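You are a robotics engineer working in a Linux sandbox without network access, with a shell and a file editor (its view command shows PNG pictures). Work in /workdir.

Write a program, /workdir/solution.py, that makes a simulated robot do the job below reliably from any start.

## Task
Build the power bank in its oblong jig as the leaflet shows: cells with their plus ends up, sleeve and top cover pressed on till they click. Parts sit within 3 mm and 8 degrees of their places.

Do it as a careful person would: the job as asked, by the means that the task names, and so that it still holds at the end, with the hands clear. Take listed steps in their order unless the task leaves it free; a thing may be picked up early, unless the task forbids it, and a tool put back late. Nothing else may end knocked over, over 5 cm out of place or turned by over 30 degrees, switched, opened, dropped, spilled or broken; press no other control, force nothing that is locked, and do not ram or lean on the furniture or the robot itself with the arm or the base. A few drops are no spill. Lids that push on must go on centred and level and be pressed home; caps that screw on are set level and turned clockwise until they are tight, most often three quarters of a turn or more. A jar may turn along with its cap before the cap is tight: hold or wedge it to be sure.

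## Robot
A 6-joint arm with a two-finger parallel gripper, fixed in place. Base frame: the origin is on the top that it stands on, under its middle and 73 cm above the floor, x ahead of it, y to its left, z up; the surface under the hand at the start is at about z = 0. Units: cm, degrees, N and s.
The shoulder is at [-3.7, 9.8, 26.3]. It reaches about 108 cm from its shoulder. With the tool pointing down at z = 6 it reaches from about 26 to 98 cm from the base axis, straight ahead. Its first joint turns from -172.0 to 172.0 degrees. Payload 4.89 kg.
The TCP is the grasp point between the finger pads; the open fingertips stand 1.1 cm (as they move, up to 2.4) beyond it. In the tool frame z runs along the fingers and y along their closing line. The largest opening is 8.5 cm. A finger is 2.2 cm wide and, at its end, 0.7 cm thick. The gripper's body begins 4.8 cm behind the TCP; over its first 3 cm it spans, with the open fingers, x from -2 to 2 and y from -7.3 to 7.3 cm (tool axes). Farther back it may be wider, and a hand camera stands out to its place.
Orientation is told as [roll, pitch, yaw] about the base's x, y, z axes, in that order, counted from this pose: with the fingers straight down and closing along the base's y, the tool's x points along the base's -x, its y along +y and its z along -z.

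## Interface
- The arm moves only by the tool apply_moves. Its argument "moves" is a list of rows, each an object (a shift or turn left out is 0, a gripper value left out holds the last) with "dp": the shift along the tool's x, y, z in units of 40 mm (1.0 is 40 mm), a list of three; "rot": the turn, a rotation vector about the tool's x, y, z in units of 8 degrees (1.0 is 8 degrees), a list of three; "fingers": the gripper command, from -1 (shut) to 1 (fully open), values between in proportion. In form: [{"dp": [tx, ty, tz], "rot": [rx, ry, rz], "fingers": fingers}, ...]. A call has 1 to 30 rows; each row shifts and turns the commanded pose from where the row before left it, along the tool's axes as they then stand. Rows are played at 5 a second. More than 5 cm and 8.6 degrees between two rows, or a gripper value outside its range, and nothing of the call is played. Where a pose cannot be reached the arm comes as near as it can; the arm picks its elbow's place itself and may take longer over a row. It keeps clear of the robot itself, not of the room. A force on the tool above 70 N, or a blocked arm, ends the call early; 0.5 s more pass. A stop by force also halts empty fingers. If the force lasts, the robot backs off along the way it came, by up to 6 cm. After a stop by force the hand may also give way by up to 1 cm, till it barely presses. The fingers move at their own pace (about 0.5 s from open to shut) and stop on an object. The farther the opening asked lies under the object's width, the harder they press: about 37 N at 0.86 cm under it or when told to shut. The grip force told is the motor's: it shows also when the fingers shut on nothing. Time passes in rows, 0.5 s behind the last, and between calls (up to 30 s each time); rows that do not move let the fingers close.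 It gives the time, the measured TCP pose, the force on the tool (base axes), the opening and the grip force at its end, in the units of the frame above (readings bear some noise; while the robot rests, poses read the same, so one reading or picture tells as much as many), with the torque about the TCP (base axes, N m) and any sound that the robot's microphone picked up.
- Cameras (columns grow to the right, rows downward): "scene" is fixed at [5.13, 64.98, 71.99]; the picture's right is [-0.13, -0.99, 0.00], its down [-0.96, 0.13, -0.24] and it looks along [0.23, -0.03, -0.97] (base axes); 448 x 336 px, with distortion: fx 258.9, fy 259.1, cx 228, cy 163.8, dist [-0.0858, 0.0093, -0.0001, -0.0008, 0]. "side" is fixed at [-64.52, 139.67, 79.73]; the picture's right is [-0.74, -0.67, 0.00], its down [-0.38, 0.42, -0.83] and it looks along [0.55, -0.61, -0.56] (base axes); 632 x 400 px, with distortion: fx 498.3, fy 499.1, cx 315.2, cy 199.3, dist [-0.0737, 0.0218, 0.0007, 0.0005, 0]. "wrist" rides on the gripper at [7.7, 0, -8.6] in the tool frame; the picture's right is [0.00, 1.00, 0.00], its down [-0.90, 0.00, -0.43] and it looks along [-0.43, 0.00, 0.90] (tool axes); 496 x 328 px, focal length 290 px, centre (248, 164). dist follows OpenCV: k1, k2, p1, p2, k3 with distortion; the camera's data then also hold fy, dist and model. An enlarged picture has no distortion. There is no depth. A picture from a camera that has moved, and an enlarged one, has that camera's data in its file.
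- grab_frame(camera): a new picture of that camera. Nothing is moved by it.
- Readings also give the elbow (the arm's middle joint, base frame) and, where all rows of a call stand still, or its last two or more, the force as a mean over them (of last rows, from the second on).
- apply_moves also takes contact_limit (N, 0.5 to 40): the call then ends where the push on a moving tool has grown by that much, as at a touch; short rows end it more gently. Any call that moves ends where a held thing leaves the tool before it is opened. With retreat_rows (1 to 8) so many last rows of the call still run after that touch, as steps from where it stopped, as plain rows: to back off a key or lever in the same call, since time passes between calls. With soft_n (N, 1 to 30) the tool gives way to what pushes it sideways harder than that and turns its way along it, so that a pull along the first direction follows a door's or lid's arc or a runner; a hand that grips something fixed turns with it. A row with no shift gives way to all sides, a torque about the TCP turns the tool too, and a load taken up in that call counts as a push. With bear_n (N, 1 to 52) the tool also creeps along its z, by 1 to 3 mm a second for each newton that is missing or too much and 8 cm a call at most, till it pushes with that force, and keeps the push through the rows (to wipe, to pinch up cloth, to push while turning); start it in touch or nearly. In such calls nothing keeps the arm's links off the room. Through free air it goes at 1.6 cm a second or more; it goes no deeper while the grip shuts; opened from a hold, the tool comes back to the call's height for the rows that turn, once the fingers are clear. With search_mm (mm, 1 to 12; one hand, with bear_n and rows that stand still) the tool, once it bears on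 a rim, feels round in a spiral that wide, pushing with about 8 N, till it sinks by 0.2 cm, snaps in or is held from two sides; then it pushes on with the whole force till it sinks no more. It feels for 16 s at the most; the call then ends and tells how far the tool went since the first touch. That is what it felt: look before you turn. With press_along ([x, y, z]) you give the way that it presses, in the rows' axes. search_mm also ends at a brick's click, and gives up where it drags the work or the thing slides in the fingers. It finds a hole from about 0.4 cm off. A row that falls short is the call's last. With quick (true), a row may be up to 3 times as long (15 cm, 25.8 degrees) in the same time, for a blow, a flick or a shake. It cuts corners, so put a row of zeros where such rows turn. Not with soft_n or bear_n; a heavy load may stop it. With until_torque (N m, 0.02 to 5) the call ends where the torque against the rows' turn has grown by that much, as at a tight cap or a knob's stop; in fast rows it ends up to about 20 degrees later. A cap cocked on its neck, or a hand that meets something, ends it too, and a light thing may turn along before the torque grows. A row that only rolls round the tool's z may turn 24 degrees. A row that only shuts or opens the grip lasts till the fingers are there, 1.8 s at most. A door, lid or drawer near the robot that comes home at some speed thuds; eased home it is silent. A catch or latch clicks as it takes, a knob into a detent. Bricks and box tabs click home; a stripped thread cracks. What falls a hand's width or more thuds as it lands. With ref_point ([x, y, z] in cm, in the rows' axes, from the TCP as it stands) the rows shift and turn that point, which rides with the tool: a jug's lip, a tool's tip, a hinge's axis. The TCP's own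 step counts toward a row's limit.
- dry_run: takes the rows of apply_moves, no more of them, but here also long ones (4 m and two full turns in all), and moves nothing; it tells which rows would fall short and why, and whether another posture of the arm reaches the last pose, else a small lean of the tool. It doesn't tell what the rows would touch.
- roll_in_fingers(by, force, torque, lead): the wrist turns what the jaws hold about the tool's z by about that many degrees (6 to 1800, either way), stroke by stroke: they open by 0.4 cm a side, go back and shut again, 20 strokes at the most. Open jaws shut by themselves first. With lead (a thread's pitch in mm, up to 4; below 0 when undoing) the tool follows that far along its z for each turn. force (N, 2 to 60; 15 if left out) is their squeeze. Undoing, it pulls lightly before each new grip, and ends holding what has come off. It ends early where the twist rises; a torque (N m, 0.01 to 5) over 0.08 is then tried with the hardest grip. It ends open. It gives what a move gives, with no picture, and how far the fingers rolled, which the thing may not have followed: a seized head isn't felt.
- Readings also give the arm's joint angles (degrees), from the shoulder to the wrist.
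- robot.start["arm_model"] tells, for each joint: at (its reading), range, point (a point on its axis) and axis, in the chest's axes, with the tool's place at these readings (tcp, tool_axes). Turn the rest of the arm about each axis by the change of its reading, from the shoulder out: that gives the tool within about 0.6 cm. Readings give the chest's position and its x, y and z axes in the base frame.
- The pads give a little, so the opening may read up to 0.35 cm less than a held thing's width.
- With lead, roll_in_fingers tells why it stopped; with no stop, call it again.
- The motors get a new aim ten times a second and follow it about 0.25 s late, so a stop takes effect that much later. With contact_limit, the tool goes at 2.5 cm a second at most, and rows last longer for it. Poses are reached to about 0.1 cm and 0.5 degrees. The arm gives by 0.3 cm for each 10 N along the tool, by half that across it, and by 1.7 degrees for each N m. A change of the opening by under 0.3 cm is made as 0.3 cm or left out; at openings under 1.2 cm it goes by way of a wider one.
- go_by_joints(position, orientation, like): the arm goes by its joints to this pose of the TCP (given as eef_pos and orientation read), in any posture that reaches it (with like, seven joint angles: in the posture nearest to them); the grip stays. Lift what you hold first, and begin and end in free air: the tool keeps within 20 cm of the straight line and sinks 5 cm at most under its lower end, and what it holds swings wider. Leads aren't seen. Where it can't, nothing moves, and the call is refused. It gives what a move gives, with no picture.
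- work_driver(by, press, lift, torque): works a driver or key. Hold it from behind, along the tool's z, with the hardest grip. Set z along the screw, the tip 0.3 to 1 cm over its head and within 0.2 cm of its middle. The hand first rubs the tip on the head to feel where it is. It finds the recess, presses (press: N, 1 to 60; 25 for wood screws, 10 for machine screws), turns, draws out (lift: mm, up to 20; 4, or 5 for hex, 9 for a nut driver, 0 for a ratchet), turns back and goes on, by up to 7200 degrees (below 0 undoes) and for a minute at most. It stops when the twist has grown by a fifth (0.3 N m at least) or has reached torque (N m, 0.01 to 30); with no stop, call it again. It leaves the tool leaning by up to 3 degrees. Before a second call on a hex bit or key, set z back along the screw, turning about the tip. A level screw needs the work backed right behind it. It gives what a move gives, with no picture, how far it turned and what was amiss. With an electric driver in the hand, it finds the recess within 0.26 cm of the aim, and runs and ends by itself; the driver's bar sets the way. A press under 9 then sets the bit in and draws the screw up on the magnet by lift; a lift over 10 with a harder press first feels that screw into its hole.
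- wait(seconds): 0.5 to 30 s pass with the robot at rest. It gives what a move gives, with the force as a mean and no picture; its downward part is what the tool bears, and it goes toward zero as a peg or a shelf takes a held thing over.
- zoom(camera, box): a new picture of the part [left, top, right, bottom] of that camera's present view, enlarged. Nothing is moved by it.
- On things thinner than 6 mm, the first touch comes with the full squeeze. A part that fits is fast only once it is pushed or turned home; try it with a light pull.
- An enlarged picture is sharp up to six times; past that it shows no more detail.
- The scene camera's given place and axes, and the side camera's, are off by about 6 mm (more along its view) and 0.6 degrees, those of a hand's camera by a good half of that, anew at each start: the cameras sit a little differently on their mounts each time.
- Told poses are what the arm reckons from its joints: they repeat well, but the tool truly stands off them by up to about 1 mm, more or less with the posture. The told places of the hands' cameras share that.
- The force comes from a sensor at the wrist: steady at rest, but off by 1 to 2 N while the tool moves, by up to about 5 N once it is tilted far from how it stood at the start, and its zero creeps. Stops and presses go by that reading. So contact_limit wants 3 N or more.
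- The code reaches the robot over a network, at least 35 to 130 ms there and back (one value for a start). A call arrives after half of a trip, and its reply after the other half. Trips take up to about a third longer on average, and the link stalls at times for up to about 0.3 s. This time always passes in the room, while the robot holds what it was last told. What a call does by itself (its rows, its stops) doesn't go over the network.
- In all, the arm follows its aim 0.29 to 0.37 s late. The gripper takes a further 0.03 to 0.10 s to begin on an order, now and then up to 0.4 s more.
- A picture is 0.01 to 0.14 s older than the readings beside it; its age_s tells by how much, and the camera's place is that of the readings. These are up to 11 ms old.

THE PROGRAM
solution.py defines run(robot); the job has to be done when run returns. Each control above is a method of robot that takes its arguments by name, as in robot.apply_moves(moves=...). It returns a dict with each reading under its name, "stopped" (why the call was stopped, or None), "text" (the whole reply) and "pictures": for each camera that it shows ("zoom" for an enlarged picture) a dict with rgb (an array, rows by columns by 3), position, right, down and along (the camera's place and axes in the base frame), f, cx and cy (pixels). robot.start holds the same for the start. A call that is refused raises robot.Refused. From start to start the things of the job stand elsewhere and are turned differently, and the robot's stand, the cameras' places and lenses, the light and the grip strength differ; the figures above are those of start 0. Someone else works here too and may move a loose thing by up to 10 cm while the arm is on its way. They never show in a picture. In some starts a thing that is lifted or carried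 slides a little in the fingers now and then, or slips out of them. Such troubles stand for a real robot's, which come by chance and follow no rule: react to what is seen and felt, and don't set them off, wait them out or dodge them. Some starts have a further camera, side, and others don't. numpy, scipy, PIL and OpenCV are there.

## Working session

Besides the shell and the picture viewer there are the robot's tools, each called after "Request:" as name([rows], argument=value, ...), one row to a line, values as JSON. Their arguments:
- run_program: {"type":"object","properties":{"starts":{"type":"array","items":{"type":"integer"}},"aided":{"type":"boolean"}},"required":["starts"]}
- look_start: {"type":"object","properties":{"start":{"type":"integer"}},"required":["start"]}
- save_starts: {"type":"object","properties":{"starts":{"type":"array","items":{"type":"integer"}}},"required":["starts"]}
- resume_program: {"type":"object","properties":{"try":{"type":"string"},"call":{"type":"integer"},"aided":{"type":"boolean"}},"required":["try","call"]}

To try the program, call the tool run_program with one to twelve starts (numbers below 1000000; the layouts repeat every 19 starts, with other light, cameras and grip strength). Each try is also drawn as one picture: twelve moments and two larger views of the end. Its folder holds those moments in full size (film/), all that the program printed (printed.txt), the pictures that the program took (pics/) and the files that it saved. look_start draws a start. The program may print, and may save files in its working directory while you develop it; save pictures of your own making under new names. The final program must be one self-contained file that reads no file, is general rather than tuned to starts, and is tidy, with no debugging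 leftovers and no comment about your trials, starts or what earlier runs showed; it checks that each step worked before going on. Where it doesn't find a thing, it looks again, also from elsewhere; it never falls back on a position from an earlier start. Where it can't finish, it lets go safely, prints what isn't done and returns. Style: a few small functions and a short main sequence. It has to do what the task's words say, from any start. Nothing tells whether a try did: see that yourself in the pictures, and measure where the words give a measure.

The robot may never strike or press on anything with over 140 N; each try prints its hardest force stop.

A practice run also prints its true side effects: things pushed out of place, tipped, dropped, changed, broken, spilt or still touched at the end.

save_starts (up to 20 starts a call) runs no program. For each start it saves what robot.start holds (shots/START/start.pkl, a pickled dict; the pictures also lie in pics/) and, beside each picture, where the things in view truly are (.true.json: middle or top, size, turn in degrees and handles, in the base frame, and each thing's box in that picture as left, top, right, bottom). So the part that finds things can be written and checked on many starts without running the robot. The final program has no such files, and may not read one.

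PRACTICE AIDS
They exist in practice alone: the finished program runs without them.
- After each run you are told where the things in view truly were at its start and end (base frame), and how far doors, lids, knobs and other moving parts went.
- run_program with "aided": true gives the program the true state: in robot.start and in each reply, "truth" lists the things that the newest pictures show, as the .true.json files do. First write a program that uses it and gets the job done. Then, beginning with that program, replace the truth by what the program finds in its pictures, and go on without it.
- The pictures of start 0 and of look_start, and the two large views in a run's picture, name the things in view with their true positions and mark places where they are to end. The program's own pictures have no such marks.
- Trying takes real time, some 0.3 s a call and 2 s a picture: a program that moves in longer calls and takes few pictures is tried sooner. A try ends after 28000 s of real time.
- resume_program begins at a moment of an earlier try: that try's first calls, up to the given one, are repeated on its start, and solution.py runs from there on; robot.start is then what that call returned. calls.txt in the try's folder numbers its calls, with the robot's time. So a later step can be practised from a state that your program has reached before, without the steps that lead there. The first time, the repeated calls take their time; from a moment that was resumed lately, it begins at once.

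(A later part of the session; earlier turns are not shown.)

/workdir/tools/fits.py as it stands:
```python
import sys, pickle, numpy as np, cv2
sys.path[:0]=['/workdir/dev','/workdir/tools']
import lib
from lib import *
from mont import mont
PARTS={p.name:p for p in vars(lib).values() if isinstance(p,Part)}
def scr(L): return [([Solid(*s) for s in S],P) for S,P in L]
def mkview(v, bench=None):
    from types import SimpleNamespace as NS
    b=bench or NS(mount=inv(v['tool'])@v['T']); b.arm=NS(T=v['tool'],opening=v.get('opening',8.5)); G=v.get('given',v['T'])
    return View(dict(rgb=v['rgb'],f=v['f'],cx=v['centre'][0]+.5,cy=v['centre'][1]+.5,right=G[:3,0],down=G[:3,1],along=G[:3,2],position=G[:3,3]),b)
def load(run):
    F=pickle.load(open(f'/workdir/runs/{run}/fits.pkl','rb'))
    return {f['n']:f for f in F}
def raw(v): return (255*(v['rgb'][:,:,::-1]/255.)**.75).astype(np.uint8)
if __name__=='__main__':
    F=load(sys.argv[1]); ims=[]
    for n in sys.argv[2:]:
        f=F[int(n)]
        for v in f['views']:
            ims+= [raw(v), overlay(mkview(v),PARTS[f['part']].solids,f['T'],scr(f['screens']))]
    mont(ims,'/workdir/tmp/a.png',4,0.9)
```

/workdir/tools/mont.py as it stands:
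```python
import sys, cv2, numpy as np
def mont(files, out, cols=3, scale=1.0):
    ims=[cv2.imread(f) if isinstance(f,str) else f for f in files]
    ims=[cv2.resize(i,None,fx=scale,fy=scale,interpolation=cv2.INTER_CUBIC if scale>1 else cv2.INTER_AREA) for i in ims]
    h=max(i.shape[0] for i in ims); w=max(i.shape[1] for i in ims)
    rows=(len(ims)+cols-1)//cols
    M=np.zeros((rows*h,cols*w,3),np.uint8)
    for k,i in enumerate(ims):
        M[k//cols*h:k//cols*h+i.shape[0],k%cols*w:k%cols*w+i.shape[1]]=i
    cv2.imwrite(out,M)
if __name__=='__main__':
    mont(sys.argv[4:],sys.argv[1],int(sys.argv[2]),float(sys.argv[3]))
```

```bash
cd /workdir; grep -v "^\[.*\] fit" runs/018_start2/log.txt | cut -c1-170 | head -230
```

```text
[    6] scan 0 0 0.47 [78.18, 13.72, 0.0, 0.0, 0.0, 0.0]
[   66] calib [0.18, 0.29, 1.05, 0.04, 0.27, -0.18, 0.58, 0.72, -0.84, 0.26] [78.01, 14.5, 0.04, 0.01, -0.0, -0.0] rms mm 0.1 7
[   87]   found cell 0.73 [90.61, 15.3, 0.0, 0.0, 0.0, 0.0]
[   87]   found sleeve 0.71 [103.56, 19.5, 2.7, 70.0, 0.0, 90.0]
[   87]   found cell 0.7 [67.21, 27.3, 0.0, 0.0, 0.0, 0.0]
[   87]   found cell 0.69 [61.81, 1.5, 0.0, 0.0, 0.0, 0.0]
[   87]   found contact plate 0.69 [93.41, 4.9, 1.0, 15.0, 0.0, 0.0]
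[   87]   found cell 0.69 [69.41, -0.7, 0.0, 0.0, 0.0, 0.0]
[   87]   found cell 0.67 [47.21, 20.7, 0.0, 0.0, 0.0, 0.0]
[   87]   found cell 0.65 [72.01, 6.5, 0.0, 0.0, 0.0, 0.0]
[   87]   found bottom cap 0.61 [62.41, -5.3, 0.0, 20.0, 0.0, 0.0]
[   87]   found board 0.57 [84.41, 6.7, 0.0, 50.0, 0.0, 0.0]
[   87]   found lens 0.57 [101.01, 1.9, 0.0, 0.0, 0.0, 0.0]
[   87]   found top cover 0.56 [94.61, 25.3, 0.0, 5.0, 0.0, 0.0]
[   87]   found push cap 0.54 [94.01, 17.5, 0.0, 0.0, 0.0, 0.0]
[   87]   found yellow spacer 0.53 [49.61, 3.5, 0.0, 20.0, 0.0, 0.0]
[   87]   found orange spacer 0.52 [83.81, -2.5, 0.0, 40.0, 0.0, 0.0]
[  116] pick bottom cap [62.4, -5.37, 2.17, -71.41, 0.0, -0.0] 7.5
[  120]   grip 7.51 7.5 [-0.4, -0.2, 2.6]
[  124]   in hand [-0.06, 0.03, 0.02, 0.15, -0.03, -0.09] [np.float64(0.8641304347826086), np.float64(0.8648648648648649), np.float64(0.8652291105121294)] 7.51
[  126]    stop: stopped in row 6: the force on the tool changed by as much as was asked; the commanded pose now lies on the row's line, as far along as the tool got 
[  126]   PUT bottom cap [0.0, 0.0, 0.01, 0.07, 0.05, -0.03] [-0.3, 0.5, 1.0] False
[  131] PLACED bottom cap True [-0.01, 0.06, 0.03, -0.0, 0.0, -0.01] [0.01, -0.06, 1.03, 179.99, 0.0, -0.0]
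[  135] pick yellow spacer [49.56, 3.46, 3.87, 16.88, 0.0, -0.0] 4.5
[  139]   grip 4.48 4.5 [-0.4, 0.6, -0.2]
[  145]   in hand [-0.02, 0.07, 0.06, 0.0, 0.01, -0.07] [np.float64(0.9653179190751445), np.float64(0.9646017699115044), np.float64(0.9616519174041298)] 4.48
[  148]    stop: stopped in row 9: the force on the tool changed by as much as was asked; the commanded pose now lies on the row's line, as far along as the tool got 
[  148]   PUT yellow spacer [0.06, 0.02, -0.03, 0.1, 0.01, 0.25] [-0.3, -0.4, 0.8] False
[  154] PLACED yellow spacer True [-0.0, 0.0, 0.0, -0.0, 0.0, 0.12] [0.01, -0.05, 1.4, 0.11, 0.0, -0.0]
[  159] pick cell [72.0, 6.47, 7.9, -0.17, 0.0, 0.0] 1.82
[  162]   grip 1.81 1.82 [0.2, -0.3, -0.4]
[  165]   in hand [-0.05, 0.05, -0.01, 0.27, -0.13, -0.0] [np.float64(0.9459459459459459), np.float64(0.9463087248322147), np.float64(0.9387755102040817)] 1.81
[  167]    stop: stopped in row 11: the force on the tool changed by as much as was asked; the commanded pose now lies on the row's line, as far along as the tool got 
[  167]   PUT cell [0.02, -0.05, 0.03, -0.37, -0.14, 0.1] [0.6, -0.3, -0.3] False
[  173] PLACED cell True [-0.09, -0.06, 0.09, 0.0, 0.0, 0.23] [-0.08, -1.17, 1.66, 0.34, 0.0, 0.0]
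[  183] pick cell [90.5, 15.28, 7.89, 0.99, -0.0, -0.0] 1.82
[  186]   grip 1.81 1.82 [-1.0, 0.4, 1.8]
[  189]   in hand [-0.1, 0.11, 0.06, 0.67, 0.09, -0.02] [np.float64(0.952054794520548), np.float64(0.958904109589041), np.float64(0.952054794520548)] 1.81
[  191]    stop: stopped in row 20: the force on the tool changed by as much as was asked; the commanded pose now lies on the row's line, as far along as the tool got 
[  191]   PUT cell [-0.0, -0.2, 1.94, -0.36, -0.11, 0.28] [0.8, 1.0, 0.7] False
[  193]   in hand [-0.01, 0.01, 0.02, 0.05, -0.0, -0.05] [np.float64(0.965034965034965), np.float64(0.9724137931034482), np.float64(0.9722222222222222)] 1.81
[  195]    stop: stopped in row 21: the force on the tool changed by as much as was asked; the commanded pose now lies on the row's line, as far along as the tool got 
[  195]   PUT cell [-0.01, -0.09, 1.75, -0.32, -0.11, 0.24] [-0.4, 0.3, -0.7] False
[  198]   in hand [-0.01, -0.0, 0.01, -0.14, -0.15, -0.06] [np.float64(0.9790209790209791), np.float64(0.9791666666666666), np.float64(0.9794520547945206)] 1.81
[  202]    stop: stopped in row 26: the force on the tool changed by as much as was asked; the commanded pose now lies on the row's line, as far along as the tool got 
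[  202]   PUT cell [0.04, -0.06, -0.09, 0.12, 0.03, -0.11] [-0.4, 1.3, -0.9] False
[  207] PLACED cell True [-0.04, -0.07, 0.08, 0.0, -0.0, -0.25] [0.07, 0.97, 1.65, 89.86, -0.0, 0.0]
[  215] pick cell [67.25, 27.31, 7.89, 6.52, -0.0, -0.0] 1.82
[  219]   grip 1.81 1.82 [-0.4, 0.3, -0.3]
[  222]   in hand [-0.04, 0.04, 0.01, -0.01, -0.01, -0.01] [np.float64(0.9295774647887324), np.float64(0.9444444444444444), np.float64(0.9387755102040817)] 1.81
[  226]    stop: stopped in row 26: the force on the tool changed by as much as was asked; the commanded pose now lies on the row's line, as far along as the tool got 
[  226]   PUT cell [0.03, 0.01, -0.01, 0.01, -0.01, 0.2] [0.2, -0.4, 0.0] False
[  231] PLACED cell True [0.01, -0.04, 0.05, 0.0, -0.0, 0.06] [-2.09, -1.15, 1.62, 15.18, -0.0, 0.0]
[  246] pick cell [69.44, -0.67, 7.92, -16.13, 0.0, -0.0] 1.82
[  250]   grip 1.81 1.82 [0.0, 0.2, 0.5]
[  254]   in hand [-0.0, 0.07, -0.04, 0.32, -0.21, -0.01] [np.float64(0.9054054054054054), np.float64(0.9047619047619048), np.float64(0.8993288590604027)] 1.81
[  257]   PUT cell [0.15, -0.01, 0.09, -0.22, -0.37, -0.05] [-0.3, 0.9, -1.0] False
[  263] PLACED cell True [0.11, -0.04, 0.04, 0.0, -0.0, 0.04] [-1.99, 0.99, 1.61, 15.15, -0.0, 0.0]
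[  271] pick cell [61.83, 1.43, 7.91, -8.67, -0.0, -0.0] 1.82
[  274]   grip 1.85 1.82 [-0.1, 0.4, -0.1]
[  278]   in hand [-0.13, 0.1, 0.11, 0.68, 0.07, -0.03] [np.float64(0.972972972972973), np.float64(0.9797297297297297), np.float64(0.9864864864864865)] 1.85
[  281]    stop: stopped in row 26: the force on the tool changed by as much as was asked; the commanded pose now lies on the row's line, as far along as the tool got 
[  281]   PUT cell [0.07, 0.12, -0.11, -0.06, 0.09, 0.04] [0.4, -0.3, -0.3] False
[  287] PLACED cell True [-0.12, 0.11, 0.02, 0.0, -0.0, -0.41] [2.01, -1.0, 1.59, -0.29, -0.0, 0.0]
[  306] pick cell [47.2, 20.58, 7.9, 4.03, 0.0, 0.0] 1.82
[  312]   grip 1.81 1.82 [0.0, -0.1, 0.1]
[  315]   in hand [-0.1, 0.09, 0.07, 0.47, -0.13, -0.04] [np.float64(0.9594594594594594), np.float64(0.9523809523809523), np.float64(0.9594594594594594)] 1.81
[  319]   PUT cell [-0.03, 0.03, 0.04, -0.27, 0.07, -0.06] [0.1, 0.0, -1.3] False
[  326] PLACED cell True [-0.1, 0.0, 0.03, 0.0, -0.0, 0.03] [2.02, 1.01, 1.6, 0.14, -0.0, 0.0]
[  332] pick orange spacer [83.93, -2.51, 2.46, 39.54, -0.0, -0.0] 4.5
[  337]   grip 4.48 4.5 [0.2, 0.9, -1.0]
[  342]   in hand [-0.07, 0.04, 0.06, -0.11, -0.14, -0.02] [np.float64(0.9507575757575758), np.float64(0.9507575757575758), np.float64(0.9545454545454546)] 4.48
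[  347]    stop: stopped in row 8: the force on the tool changed by as much as was asked; the commanded pose now lies on the row's line, as far along as the tool got 
[  347]   PUT orange spacer [-0.02, 0.02, -0.05, -0.19, -0.14, 0.23] [-0.1, 0.4, -0.8] False
[  354] PLACED orange spacer True [-0.09, 0.0, -0.0, 0.0, 0.0, -0.09] [-0.09, -0.05, 6.95, 0.02, 0.0, 0.0]
[  360] pick contact plate [93.33, 4.92, 3.43, 18.19, 0.0, -0.0] 4.1
[  364]   grip 0.0 4.1 [-0.5, 0.9, 5.0]
[  364] TROUBLE the contact plate is not between the fingers
[  422]   found contact plate 0.75 [93.21, 5.7, 1.0, 15.0, 0.0, 0.0]
[  422]   found sleeve 0.68 [103.56, 19.5, 2.7, 70.0, 0.0, 90.0]
[  422]   found lens 0.58 [101.01, 1.9, 0.0, 0.0, 0.0, 0.0]
[  422]   found top cover 0.57 [94.61, 25.3, 0.0, 5.0, 0.0, 0.0]
[  422]   found board 0.55 [84.41, 6.7, 0.0, 50.0, 0.0, 0.0]
[  422]   found push cap 0.54 [94.01, 17.5, 0.0, 0.0, 0.0, 0.0]
[  445] pick contact plate [93.18, 5.72, 3.42, -163.13, -0.0, -0.0] 4.1
[  451]   grip 1.07 4.1 [0.0, -1.6, 10.7]
[  451] TROUBLE the contact plate is not between the fingers
[  510]   found contact plate 0.65 [93.01, 7.1, 0.0, 15.0, 0.0, 0.0]
[  510]   found sleeve 0.64 [103.56, 19.5, 2.7, 70.0, 0.0, 90.0]
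[  510]   found push cap 0.6 [94.21, 17.5, 0.0, 0.0, 0.0, 0.0]
[  510]   found board 0.58 [84.41, 6.7, 0.0, 50.0, 0.0, 0.0]
[  510]   found top cover 0.57 [94.61, 25.3, 0.0, 5.0, 0.0, 0.0]
[  510]   found lens 0.57 [101.01, 1.9, 0.0, 0.0, 0.0, 0.0]
[  531] pick contact plate [92.76, 7.69, 2.57, -72.17, -18.54, -0.02] 6.2
[  536]   grip 6.22 6.2 [-0.9, -0.2, 0.4]
[  541]   in hand [-0.04, -0.0, 0.02, 0.01, -0.03, -0.11] [np.float64(0.9785932721712538), np.float64(0.9785932721712538), np.float64(0.9785932721712538)] 6.22
[  546]    stop: stopped in row 8: the force on the tool changed by as much as was asked; the commanded pose now lies on the row's line, as far along as the tool got 
[  546]   PUT contact plate [-0.09, 0.02, 0.01, -0.17, -0.19, 0.03] [0.7, 0.1, 0.0] False
[  556] PLACED contact plate True [-0.06, -0.03, 0.03, 0.0, -0.0, 0.27] [-0.03, -0.02, 8.31, -179.71, -0.0, 0.0]
[  563]   way round [np.float64(0.8209586143493652), np.float64(0.08083796501159668)]
[  563] pick board [84.4, 6.77, 3.82, -38.7, -0.0, -0.0] 1.36
[  568]   grip 1.41 1.36 [0.5, 0.0, -0.2]
[  571]   in hand [-0.01, 0.0, 0.06, 0.41, -0.55, 0.06] [np.float64(0.8535714285714285), np.float64(0.8602150537634409), np.float64(0.8505338078291815)] 1.41
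[  574]    stop: stopped in row 6: the force on the tool changed by as much as was asked; the commanded pose now lies on the row's line, as far along as the tool got 
[  574]   PUT board [0.07, -0.06, -0.0, -0.15, 0.01, -0.19] [0.5, 0.8, 0.4] False
[  584]   way round [np.float64(0.8601970672607422), np.float64(0.08017510175704956)]
[  584] PLACED board True [-0.0, -0.01, 0.03, -0.0, 0.0, 0.01] [-0.09, -0.06, 8.73, 0.03, 0.0, -0.0]
[  590] rearrange lens [82.02, 0.5, 0.0, 0.0, 0.0, 0.0] [81.59, 0.5, 3.11, 0.0, -10.0, 0.0]
[  590] pick lens [100.56, 1.97, 3.18, 0.13, -10.0, 0.0] 1.3
[  593]   grip 1.29 1.3 [0.0, -1.1, -0.5]
[  597]   in hand [-0.01, -0.02, 0.03, -0.03, -1.11, 0.0] [np.float64(0.775), np.float64(0.75), np.float64(0.788135593220339)] 1.29
[  599]    stop: stopped in row 5: the force on the tool changed by as much as was asked; the commanded pose now lies on the row's line, as far along as the tool got 
[  599]   PUT lens [0.05, -0.04, 0.06, -0.08, -0.41, -0.38] [-0.2, -0.6, -0.7] False
[  611] pick lens [82.03, 0.51, 3.21, -15.76, 0.0, 0.0] 1.3
[  616]   grip 1.29 1.3 [0.4, -0.2, 0.0]
[  619]   in hand [0.04, 0.04, -0.03, 0.01, -0.57, -0.01] [np.float64(0.8114754098360656), np.float64(0.8306451612903226), np.float64(0.8306451612903226)] 1.29
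[  622]    stop: stopped in row 9: the force on the tool changed by as much as was asked; the commanded pose now lies on the row's line, as far along as the tool got 
[  622]   PUT lens [0.0, -0.02, 0.01, -0.2, 0.08, 0.12] [0.9, -0.2, -0.2] False
[  630] PLACED lens True [0.02, -0.05, -0.02, 0.0, -0.0, -0.66] [-2.16, -0.1, 9.15, 14.36, -0.0, 0.0]
[  642] pick push cap [94.02, 17.52, 3.32, 2.43, -0.0, -0.0] 1.3
[  646]   grip 1.29 1.3 [1.0, 0.7, -0.4]
[  648]   in hand [-0.02, 0.01, -0.03, 0.03, -0.16, -0.02] [np.float64(0.7851851851851852), np.float64(0.7720588235294118), np.float64(0.7941176470588235)] 1.29
[  652]    stop: stopped in row 10: the force on the tool changed by as much as was asked; the commanded pose now lies on the row's line, as far along as the tool got 
[  652]   PUT push cap [0.06, -0.02, 0.02, -0.13, -0.06, -0.19] [0.4, -0.5, -0.3] False
[  661] PLACED push cap True [0.02, -0.04, 0.06, 0.0, -0.0, -0.34] [2.03, -0.09, 9.23, -0.32, -0.0, 0.0]
[  665]   way round [np.float64(-0.2781882385412852), np.float64(-0.8057054479916891)]
[  666] rearrange sleeve [64.21, -1.97, 2.7, 68.1, 0.0, 90.0] [64.87, -2.24, 3.69, -21.9, -30.0, -0.0]
[  666] pick sleeve [104.3, 19.5, 3.74, -21.9, -30.0, -0.0] 7.5
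[  670]   grip 7.51 7.5 [-1.4, -1.4, 2.2]
[  674]   in hand [0.0, 0.05, -0.02, -0.05, 0.06, 0.13] [np.float64(0.8424242424242424), np.float64(0.8459214501510574), np.float64(0.8398791540785498)] 7.51
[  676]    stop: stopped in row 5: the force on the tool changed by as much as was asked; the commanded pose now lies on the row's line, as far along as the tool got 
[  676]   PUT sleeve [0.0, 0.1, 0.02, 0.06, -0.09, -0.07] [-1.3, -2.2, 0.9] False
[  680]   way round [np.float64(-0.3562905689080556), np.float64(-0.9034537672996521)]
[  682] rearrange sleeve [68.02, -3.5, 0.0, 30.0, 0.0, 0.0] [67.6, -2.77, 6.16, -60.0, -50.0, -0.0]
[  682] pick sleeve [69.96, -4.33, 3.61, -22.02, 40.0, -0.0] 7.5
[  686]   grip 7.51 7.5 [3.1, 1.7, -1.4]
[  690]   in hand [-0.04, 0.01, 0.02, -0.02, -0.24, -0.06] [np.float64(0.8913043478260869), np.float64(0.9130434782608695), np.float64(0.8586956521739131)] 7.51
[  692]    stop: stopped in row 5: the force on the tool changed by as much as was asked; the commanded pose now lies on the row's line, as far along as the tool got 
[  692]   PUT sleeve [-0.03, -0.03, 0.06, -0.04, -0.08, 0.28] [-2.7, -1.1, 1.9] False
[  695]   way round [np.float64(0.020875861247380573), np.float64(-0.11631446083386739)]
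[  695] pick sleeve [67.98, -3.53, 7.36, 30.43, 0.0, 0.0] 5.4
[  699]   grip 5.44 5.4 [0.3, 0.2, -1.5]
[  703]   in hand [0.01, 0.02, 0.03, 0.12, -0.13, 0.03] [np.float64(0.9715909090909091), np.float64(0.9602272727272727), np.float64(0.9659090909090909)] 5.44
[  709]    stop: stopped in row 4: the force on the tool changed by as much as was asked; the commanded pose now lies on the row's line, as far along as the tool got 
[  709]   PUT sleeve [-0.03, 0.03, 0.16, 0.08, 0.07, -0.31] [1.1, 0.3, -0.2] False
[  711]   press 2.39 [1.1, 0.6, 1.0] False
[  712]   press 2.38 [-0.4, 0.2, 5.0] False
[  712]   press 2.37 [0.2, 1.0, 6.6] False
[  713]   press 2.36 [-2.0, 0.6, 11.3] False
[  714]   press 2.35 [-1.2, 1.2, 13.0] False
[  715]   press 2.34 [-0.7, -0.2, 14.5] False
[  716]   press 2.33 [-2.0, -0.1, 18.7] False
[  717]   press 2.24 [-4.7, 1.8, 22.0] True
[  726]   way round [np.float64(-0.13002145290374756), np.float64(-0.42223912477493286)]
[  726] PLACED sleeve True [0.0, 0.03, 0.0, -0.0, 0.0, -0.13] [0.01, -0.03, 2.2, -0.14, 0.0, -0.0]
[  730] pick top cover [94.52, 25.28, 2.69, 7.41, -0.0, -0.0] 5.4
[  733]   grip 5.4 5.4 [0.8, 0.0, -0.8]
[  737]   in hand [-0.04, -0.07, 0.01, 0.06, 0.02, 0.15] [np.float64(0.9806763285024155), np.float64(0.9806763285024155), np.float64(0.9806763285024155)] 5.4
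[  740]    stop: stopped in row 8: the force on the tool changed by as much as was asked; the commanded pose now lies on the row's line, as far along as the tool got 
[  740]   PUT top cover [0.02, 0.0, 0.13, -0.06, 0.12, 0.08] [0.5, 0.1, -0.2] False
[  743]   press 10.09 [0.2, 0.1, 1.6] False
[  744]   press 10.08 [-0.5, -0.3, 5.9] False
[  745]   press 10.07 [-1.3, -0.2, 8.1] False
[  747]   press 10.07 [-1.6, -1.9, 11.5] False
[  748]   press 10.06 [-1.2, 0.0, 13.5] False
[  749]   press 10.06 [-0.5, -0.6, 16.9] False
[  751]   press 10.05 [-2.5, 0.8, 19.3] False
[  752]   press 9.97 [-3.4, -0.6, 21.7] True
[  761] PLACED top cover True [-0.02, 0.0, 0.04, -0.0, -0.0, 0.13] [-0.01, -0.02, 9.96, -0.01, -0.0, -0.0]
```

View /workdir/runs/018_start2/film.png

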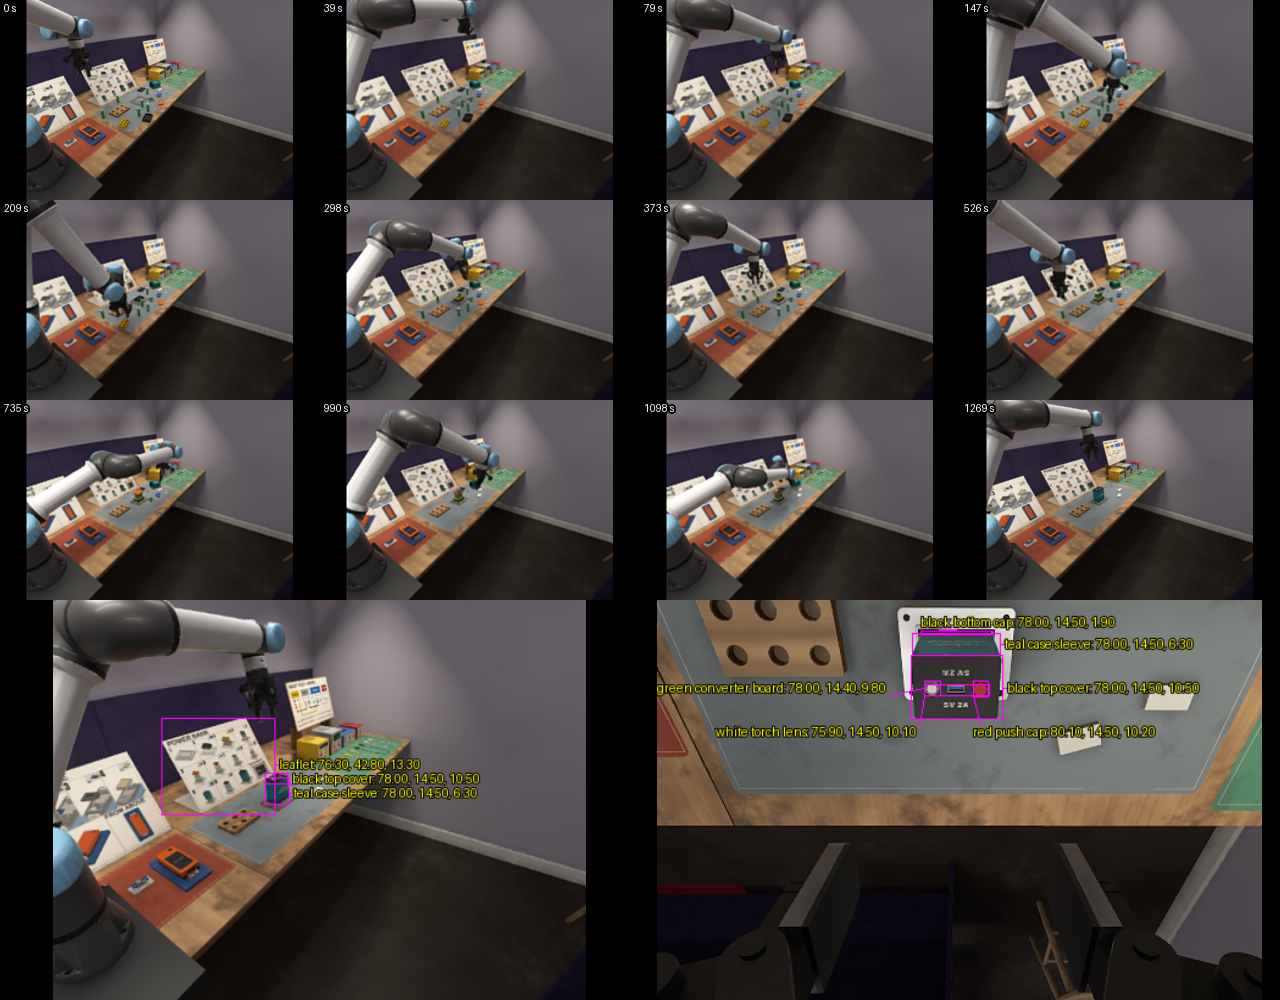

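```bash
cd /workdir && grep -n "contact plate" runs/018_start2/log.txt | cut -c1-220; grep -n "contact plate" runs/018_start0/log.txt | cut -c1-220; grep -A1 "pick" runs/018_start0/log.txt | grep -v fit | cut -c1-150 | head -0; grep -E "TROUBLE|PUT|PLACED|grip|rearr" runs/018_start0/log.txt | cut -c1-140
```

```text
16:[   87]   found contact plate 0.69 [93.41, 4.9, 1.0, 15.0, 0.0, 0.0]
31:[   91] fit014 refine contact plate [93.37, 4.87, 0.94, 18.05, -0.0, 0.0] sup 0.94 d [-0.05, -0.01, -0.06, 0.0, -0.0, 3.05]
138:[  359] fit063 refine contact plate [93.33, 4.92, 1.07, 18.19, 0.0, -0.0] sup 1.0 d [-0.03, 0.06, 0.13, -0.0, 0.0, 0.14]
139:[  360] pick contact plate [93.33, 4.92, 3.43, 18.19, 0.0, -0.0] 4.1
140:[  362] fit064 pre contact plate [93.33, 4.93, 1.07, 18.23, 0.0, -0.0] sup 1.0 d [0.01, -0.0, -0.0, -0.0, 0.0, 0.04]
142:[  364] TROUBLE the contact plate is not between the fingers
143:[  422]   found contact plate 0.75 [93.21, 5.7, 1.0, 15.0, 0.0, 0.0]
149:[  422] fit065 refine contact plate [93.22, 5.66, 0.92, 16.63, -0.0, 0.0] sup 0.94 d [-0.0, -0.04, -0.08, 0.0, -0.0, 1.63]
155:[  445] fit071 refine contact plate [93.18, 5.72, 1.06, 16.87, 0.0, 0.0] sup 1.0 d [-0.02, 0.07, 0.14, 0.0, 0.0, 0.24]
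156:[  445] pick contact plate [93.18, 5.72, 3.42, -163.13, -0.0, -0.0] 4.1
157:[  449] fit072 pre contact plate [93.16, 5.67, 1.06, 16.88, 0.0, 0.0] sup 1.0 d [-0.03, -0.04, 0.0, -0.0, 0.0, 0.01]
159:[  451] TROUBLE the contact plate is not between the fingers
160:[  510]   found contact plate 0.65 [93.01, 7.1, 0.0, 15.0, 0.0, 0.0]
166:[  510] fit073 refine contact plate [92.95, 7.08, 0.49, 17.86, -0.61, -12.09] sup 0.97 d [-0.06, -0.0, 0.49, -12.07, -0.91, 2.78]
172:[  531] fit079 refine contact plate [92.95, 7.1, 0.71, 17.83, 0.02, -18.54] sup 0.99 d [0.01, -0.03, 0.22, -6.46, 0.62, 0.13]
173:[  531] pick contact plate [92.76, 7.69, 2.57, -72.17, -18.54, -0.02] 6.2
174:[  534] fit080 pre contact plate [92.98, 7.06, 0.71, 17.85, 0.02, -18.54] sup 1.0 d [0.02, -0.04, -0.01, -0.0, -0.01, 0.03]
176:[  541] fit081 hand contact plate [77.93, 14.53, 11.56, 179.96, -0.19, -0.27] sup 0.98 d [-0.0, -0.04, -0.02, -0.03, 0.01, 0.11]
179:[  546]   PUT contact plate [-0.09, 0.02, 0.01, -0.17, -0.19, 0.03] [0.7, 0.1, 0.0] False
180:[  556] fit082 refine contact plate [77.99, 14.48, 8.35, -179.7, -0.0, 0.0] sup 0.94 d [-0.07, -0.09, 0.03, 0.17, 0.19, 0.24]
181:[  556] PLACED contact plate True [-0.06, -0.03, 0.03, 0.0, -0.0, 0.27] [-0.03, -0.02, 8.31, -179.71, -0.0, 0.0]
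20:[   91]   found contact plate 0.62 [1.6, 42.07, 1.0, 90.0, 0.0, 0.0]
35:[   98] fit018 refine contact plate [1.51, 42.0, 0.78, 89.83, -0.0, 0.0] sup 0.92 d [-0.07, 0.08, -0.22, 0.0, -0.0, -0.17]
152:[  386] fit068 refine contact plate [1.58, 42.08, 1.04, 89.98, -0.0, -0.0] sup 0.97 d [0.08, -0.07, 0.26, -0.0, -0.0, 0.16]
153:[  386] pick contact plate [1.58, 42.08, 3.39, 89.98, -0.0, -0.0] 4.1
154:[  388] fit069 pre contact plate [1.56, 42.12, 1.04, 89.91, -0.0, -0.0] sup 1.0 d [0.04, 0.02, -0.0, -0.0, 0.0, -0.08]
156:[  394] fit070 hand contact plate [14.61, 67.11, 11.3, 90.43, -0.45, 0.11] sup 0.99 d [0.09, 0.05, -0.14, 0.11, -0.45, -0.06]
159:[  398]   PUT contact plate [0.05, 0.03, -0.06, 0.01, -0.15, 0.13] [0.8, 0.7, 0.9] False
160:[  406] fit071 refine contact plate [14.65, 67.06, 8.3, 90.72, -0.0, 0.0] sup 0.95 d [0.04, -0.05, 0.03, -0.01, 0.15, 0.09]
161:[  406] PLACED contact plate True [0.0, -0.0, 0.03, 0.0, -0.0, 0.22] [0.02, 0.05, 8.31, -179.23, -0.0, 0.0]
[  123]   grip 5.4 5.4 [0.1, 0.5, 0.4]
[  128]   PUT bottom cap [0.08, -0.0, 0.07, -0.02, -0.01, 0.04] [-0.3, 0.5, -0.4] False
[  132] PLACED bottom cap True [0.05, -0.04, 0.0, -0.0, -0.0, 0.05] [-0.05, 0.04, 1.0, -179.95, -0.0, -0.0]
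[  137] rearrange yellow spacer [-1.41, 63.09, 0.0, 30.0, 0.0, 0.0] [-1.11, 62.57, 3.25, 120.0, -20.0, 0.0]
[  141]   grip 6.6 6.6 [-0.8, 1.1, -0.2]
[  148]   PUT yellow spacer [0.03, 0.02, -0.01, 0.14, 0.03, 0.09] [-0.7, 0.7, -0.3] False
[  158]   grip 4.52 4.5 [0.5, 0.4, 0.3]
[  166]   PUT yellow spacer [0.01, -0.01, -0.01, 0.12, 0.04, -0.08] [-0.1, 0.4, 1.8] False
[  171] PLACED yellow spacer True [-0.0, -0.04, 0.01, -0.0, -0.0, -0.08] [-0.05, 0.07, 1.41, 179.97, -0.0, -0.0]
[  178]   grip 1.8 1.82 [-0.5, 0.6, 0.4]
[  183]   PUT cell [-0.0, 0.0, 0.0, -0.09, -0.08, -0.25] [0.2, 0.6, 0.7] False
[  187] PLACED cell True [-0.01, -0.06, 0.09, -0.0, 0.0, 0.32] [-0.03, -1.04, 1.66, 30.29, 0.0, -0.0]
[  198]   grip 1.8 1.82 [-0.3, 0.3, 0.8]
[  205]   PUT cell [0.02, -0.09, -0.06, -0.06, 0.06, -0.26] [1.3, 0.4, 0.7] False
[  210] PLACED cell True [-0.02, -0.24, 0.05, 0.0, 0.0, 0.02] [0.06, 0.92, 1.62, 29.99, 0.0, 0.0]
[  222]   grip 1.84 1.82 [-0.2, 0.9, 0.9]
[  228]   PUT cell [0.05, -0.0, 1.98, 0.01, -0.4, 0.1] [0.2, 1.2, 1.5] False
[  235]   PUT cell [-0.02, 0.03, -0.04, 0.08, -0.07, 0.24] [0.1, 0.3, 1.6] False
[  241] PLACED cell True [-0.05, -0.07, 0.09, 0.0, 0.0, -0.18] [-2.07, -0.99, 1.66, 119.79, 0.0, 0.0]
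[  261]   grip 1.84 1.82 [0.5, 1.3, 0.8]
[  267]   PUT cell [0.02, 0.0, 0.03, 0.02, -0.03, 0.05] [0.5, 1.2, 0.9] False
[  273] PLACED cell True [0.01, -0.13, 0.08, 0.0, -0.0, -0.82] [-2.03, 1.14, 1.65, 89.15, -0.0, 0.0]
[  284]   grip 1.8 1.82 [0.2, 0.5, 0.6]
[  293]   PUT cell [0.0, 0.0, 0.02, 0.2, 0.1, 0.09] [0.0, 0.0, 1.5] False
[  299] PLACED cell True [-0.01, -0.06, 0.06, 0.0, -0.0, 0.3] [2.12, -1.0, 1.63, 90.27, -0.0, 0.0]
[  304] rearrange cell [26.59, 55.06, 0.0, 0.0, 0.0, 0.0] [26.17, 54.34, 7.69, 60.0, -20.0, 0.0]
[  307]   grip 1.8 1.82 [0.3, 1.1, -1.3]
[  314]   PUT cell [0.0, 0.06, -0.02, 0.12, -0.32, -0.07] [-0.1, 1.3, -0.4] False
[  336]   grip 1.8 1.82 [0.1, 0.4, 0.3]
[  342]   PUT cell [-0.03, -0.02, 0.03, 0.02, 0.1, 0.12] [-0.5, 0.8, -0.1] False
[  348] PLACED cell True [-0.06, -0.05, 0.07, -0.0, -0.0, 0.23] [2.14, 1.1, 1.64, 120.21, -0.0, -0.0]
[  360]   grip 4.48 4.5 [0.3, 1.1, 0.9]
[  373]   PUT orange spacer [0.07, -0.03, -0.07, 0.05, -0.06, 0.19] [0.0, 0.0, 1.7] False
[  381] PLACED orange spacer True [-0.07, 0.03, 0.02, -0.0, -0.0, 0.58] [0.02, 0.05, 6.97, -179.45, -0.0, -0.0]
[  390]   grip 4.08 4.1 [0.3, 0.3, 0.0]
[  398]   PUT contact plate [0.05, 0.03, -0.06, 0.01, -0.15, 0.13] [0.8, 0.7, 0.9] False
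[  406] PLACED contact plate True [0.0, -0.0, 0.03, 0.0, -0.0, 0.22] [0.02, 0.05, 8.31, -179.23, -0.0, 0.0]
[  415]   grip 0.68 0.66 [-0.3, 0.2, -0.2]
[  424]   PUT board [-0.08, 0.04, -0.06, -0.11, 0.0, -0.09] [0.4, 0.4, 0.5] False
[  432] PLACED board True [-0.02, 0.05, 0.02, -0.0, 0.0, -0.11] [-0.0, 0.1, 8.72, 0.44, 0.0, -0.0]
[  447]   grip 1.28 1.3 [-0.2, 1.5, 0.7]
[  457]   PUT lens [0.03, 0.08, -0.05, -0.03, -0.1, 0.23] [-0.4, 0.3, 0.6] False
[  465] PLACED lens True [0.03, -0.02, 0.06, -0.0, 0.0, -0.12] [-2.1, 0.12, 9.23, 120.32, 0.0, -0.0]
[  470] rearrange push cap [2.61, 83.08, 0.0, 0.0, 0.0, 0.0] [2.4, 82.72, 3.21, 60.0, -10.0, 0.0]
[  473]   grip 1.28 1.3 [0.2, 2.0, 0.4]
[  478]   PUT push cap [-0.05, 0.04, 0.0, 0.15, 0.09, -0.03] [0.1, 1.0, 0.8] False
[  492]   grip 1.28 1.3 [-0.4, 0.5, 1.2]
[  499]   PUT push cap [-0.0, -0.02, 0.03, 0.13, -0.08, -0.16] [0.5, 0.9, 1.4] False
[  508] PLACED push cap True [0.01, -0.03, 0.1, -0.0, 0.0, 0.35] [2.12, 0.13, 9.27, 90.79, 0.0, -0.0]
[  515] rearrange sleeve [-1.39, 79.09, 0.0, 120.0, 0.0, 0.0] [-2.12, 78.67, 6.16, 30.0, -50.0, 0.0]
[  520]   grip 7.52 7.5 [0.6, -0.7, 1.1]
[  528]   PUT sleeve [-0.01, 0.0, 0.03, -0.15, 0.05, -0.16] [1.5, 2.3, -1.2] False
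[  538]   grip 5.4 5.4 [-0.1, 1.0, 0.5]
[  549]   PUT sleeve [-0.02, 0.01, 0.14, 0.29, 0.02, 0.07] [-0.4, 1.7, 1.8] False
[  571] PLACED sleeve True [-0.06, 0.01, 0.05, -0.0, 0.0, -0.04] [0.01, 0.02, 2.25, -179.99, 0.0, -0.0]
[  581]   grip 5.44 5.4 [0.2, 1.6, 0.3]
[  590]   PUT top cover [0.04, -0.0, 0.1, 0.02, -0.08, -0.16] [-0.3, 0.1, 1.4] False
[  610] PLACED top cover True [-0.0, -0.01, 0.02, -0.0, -0.0, -0.03] [0.01, 0.03, 9.94, 179.98, -0.0, -0.0]
```

```bash
cd /workdir && python3 tools/fits.py 018_start2 63 64 79 80 81
```

```text
(no output)
```

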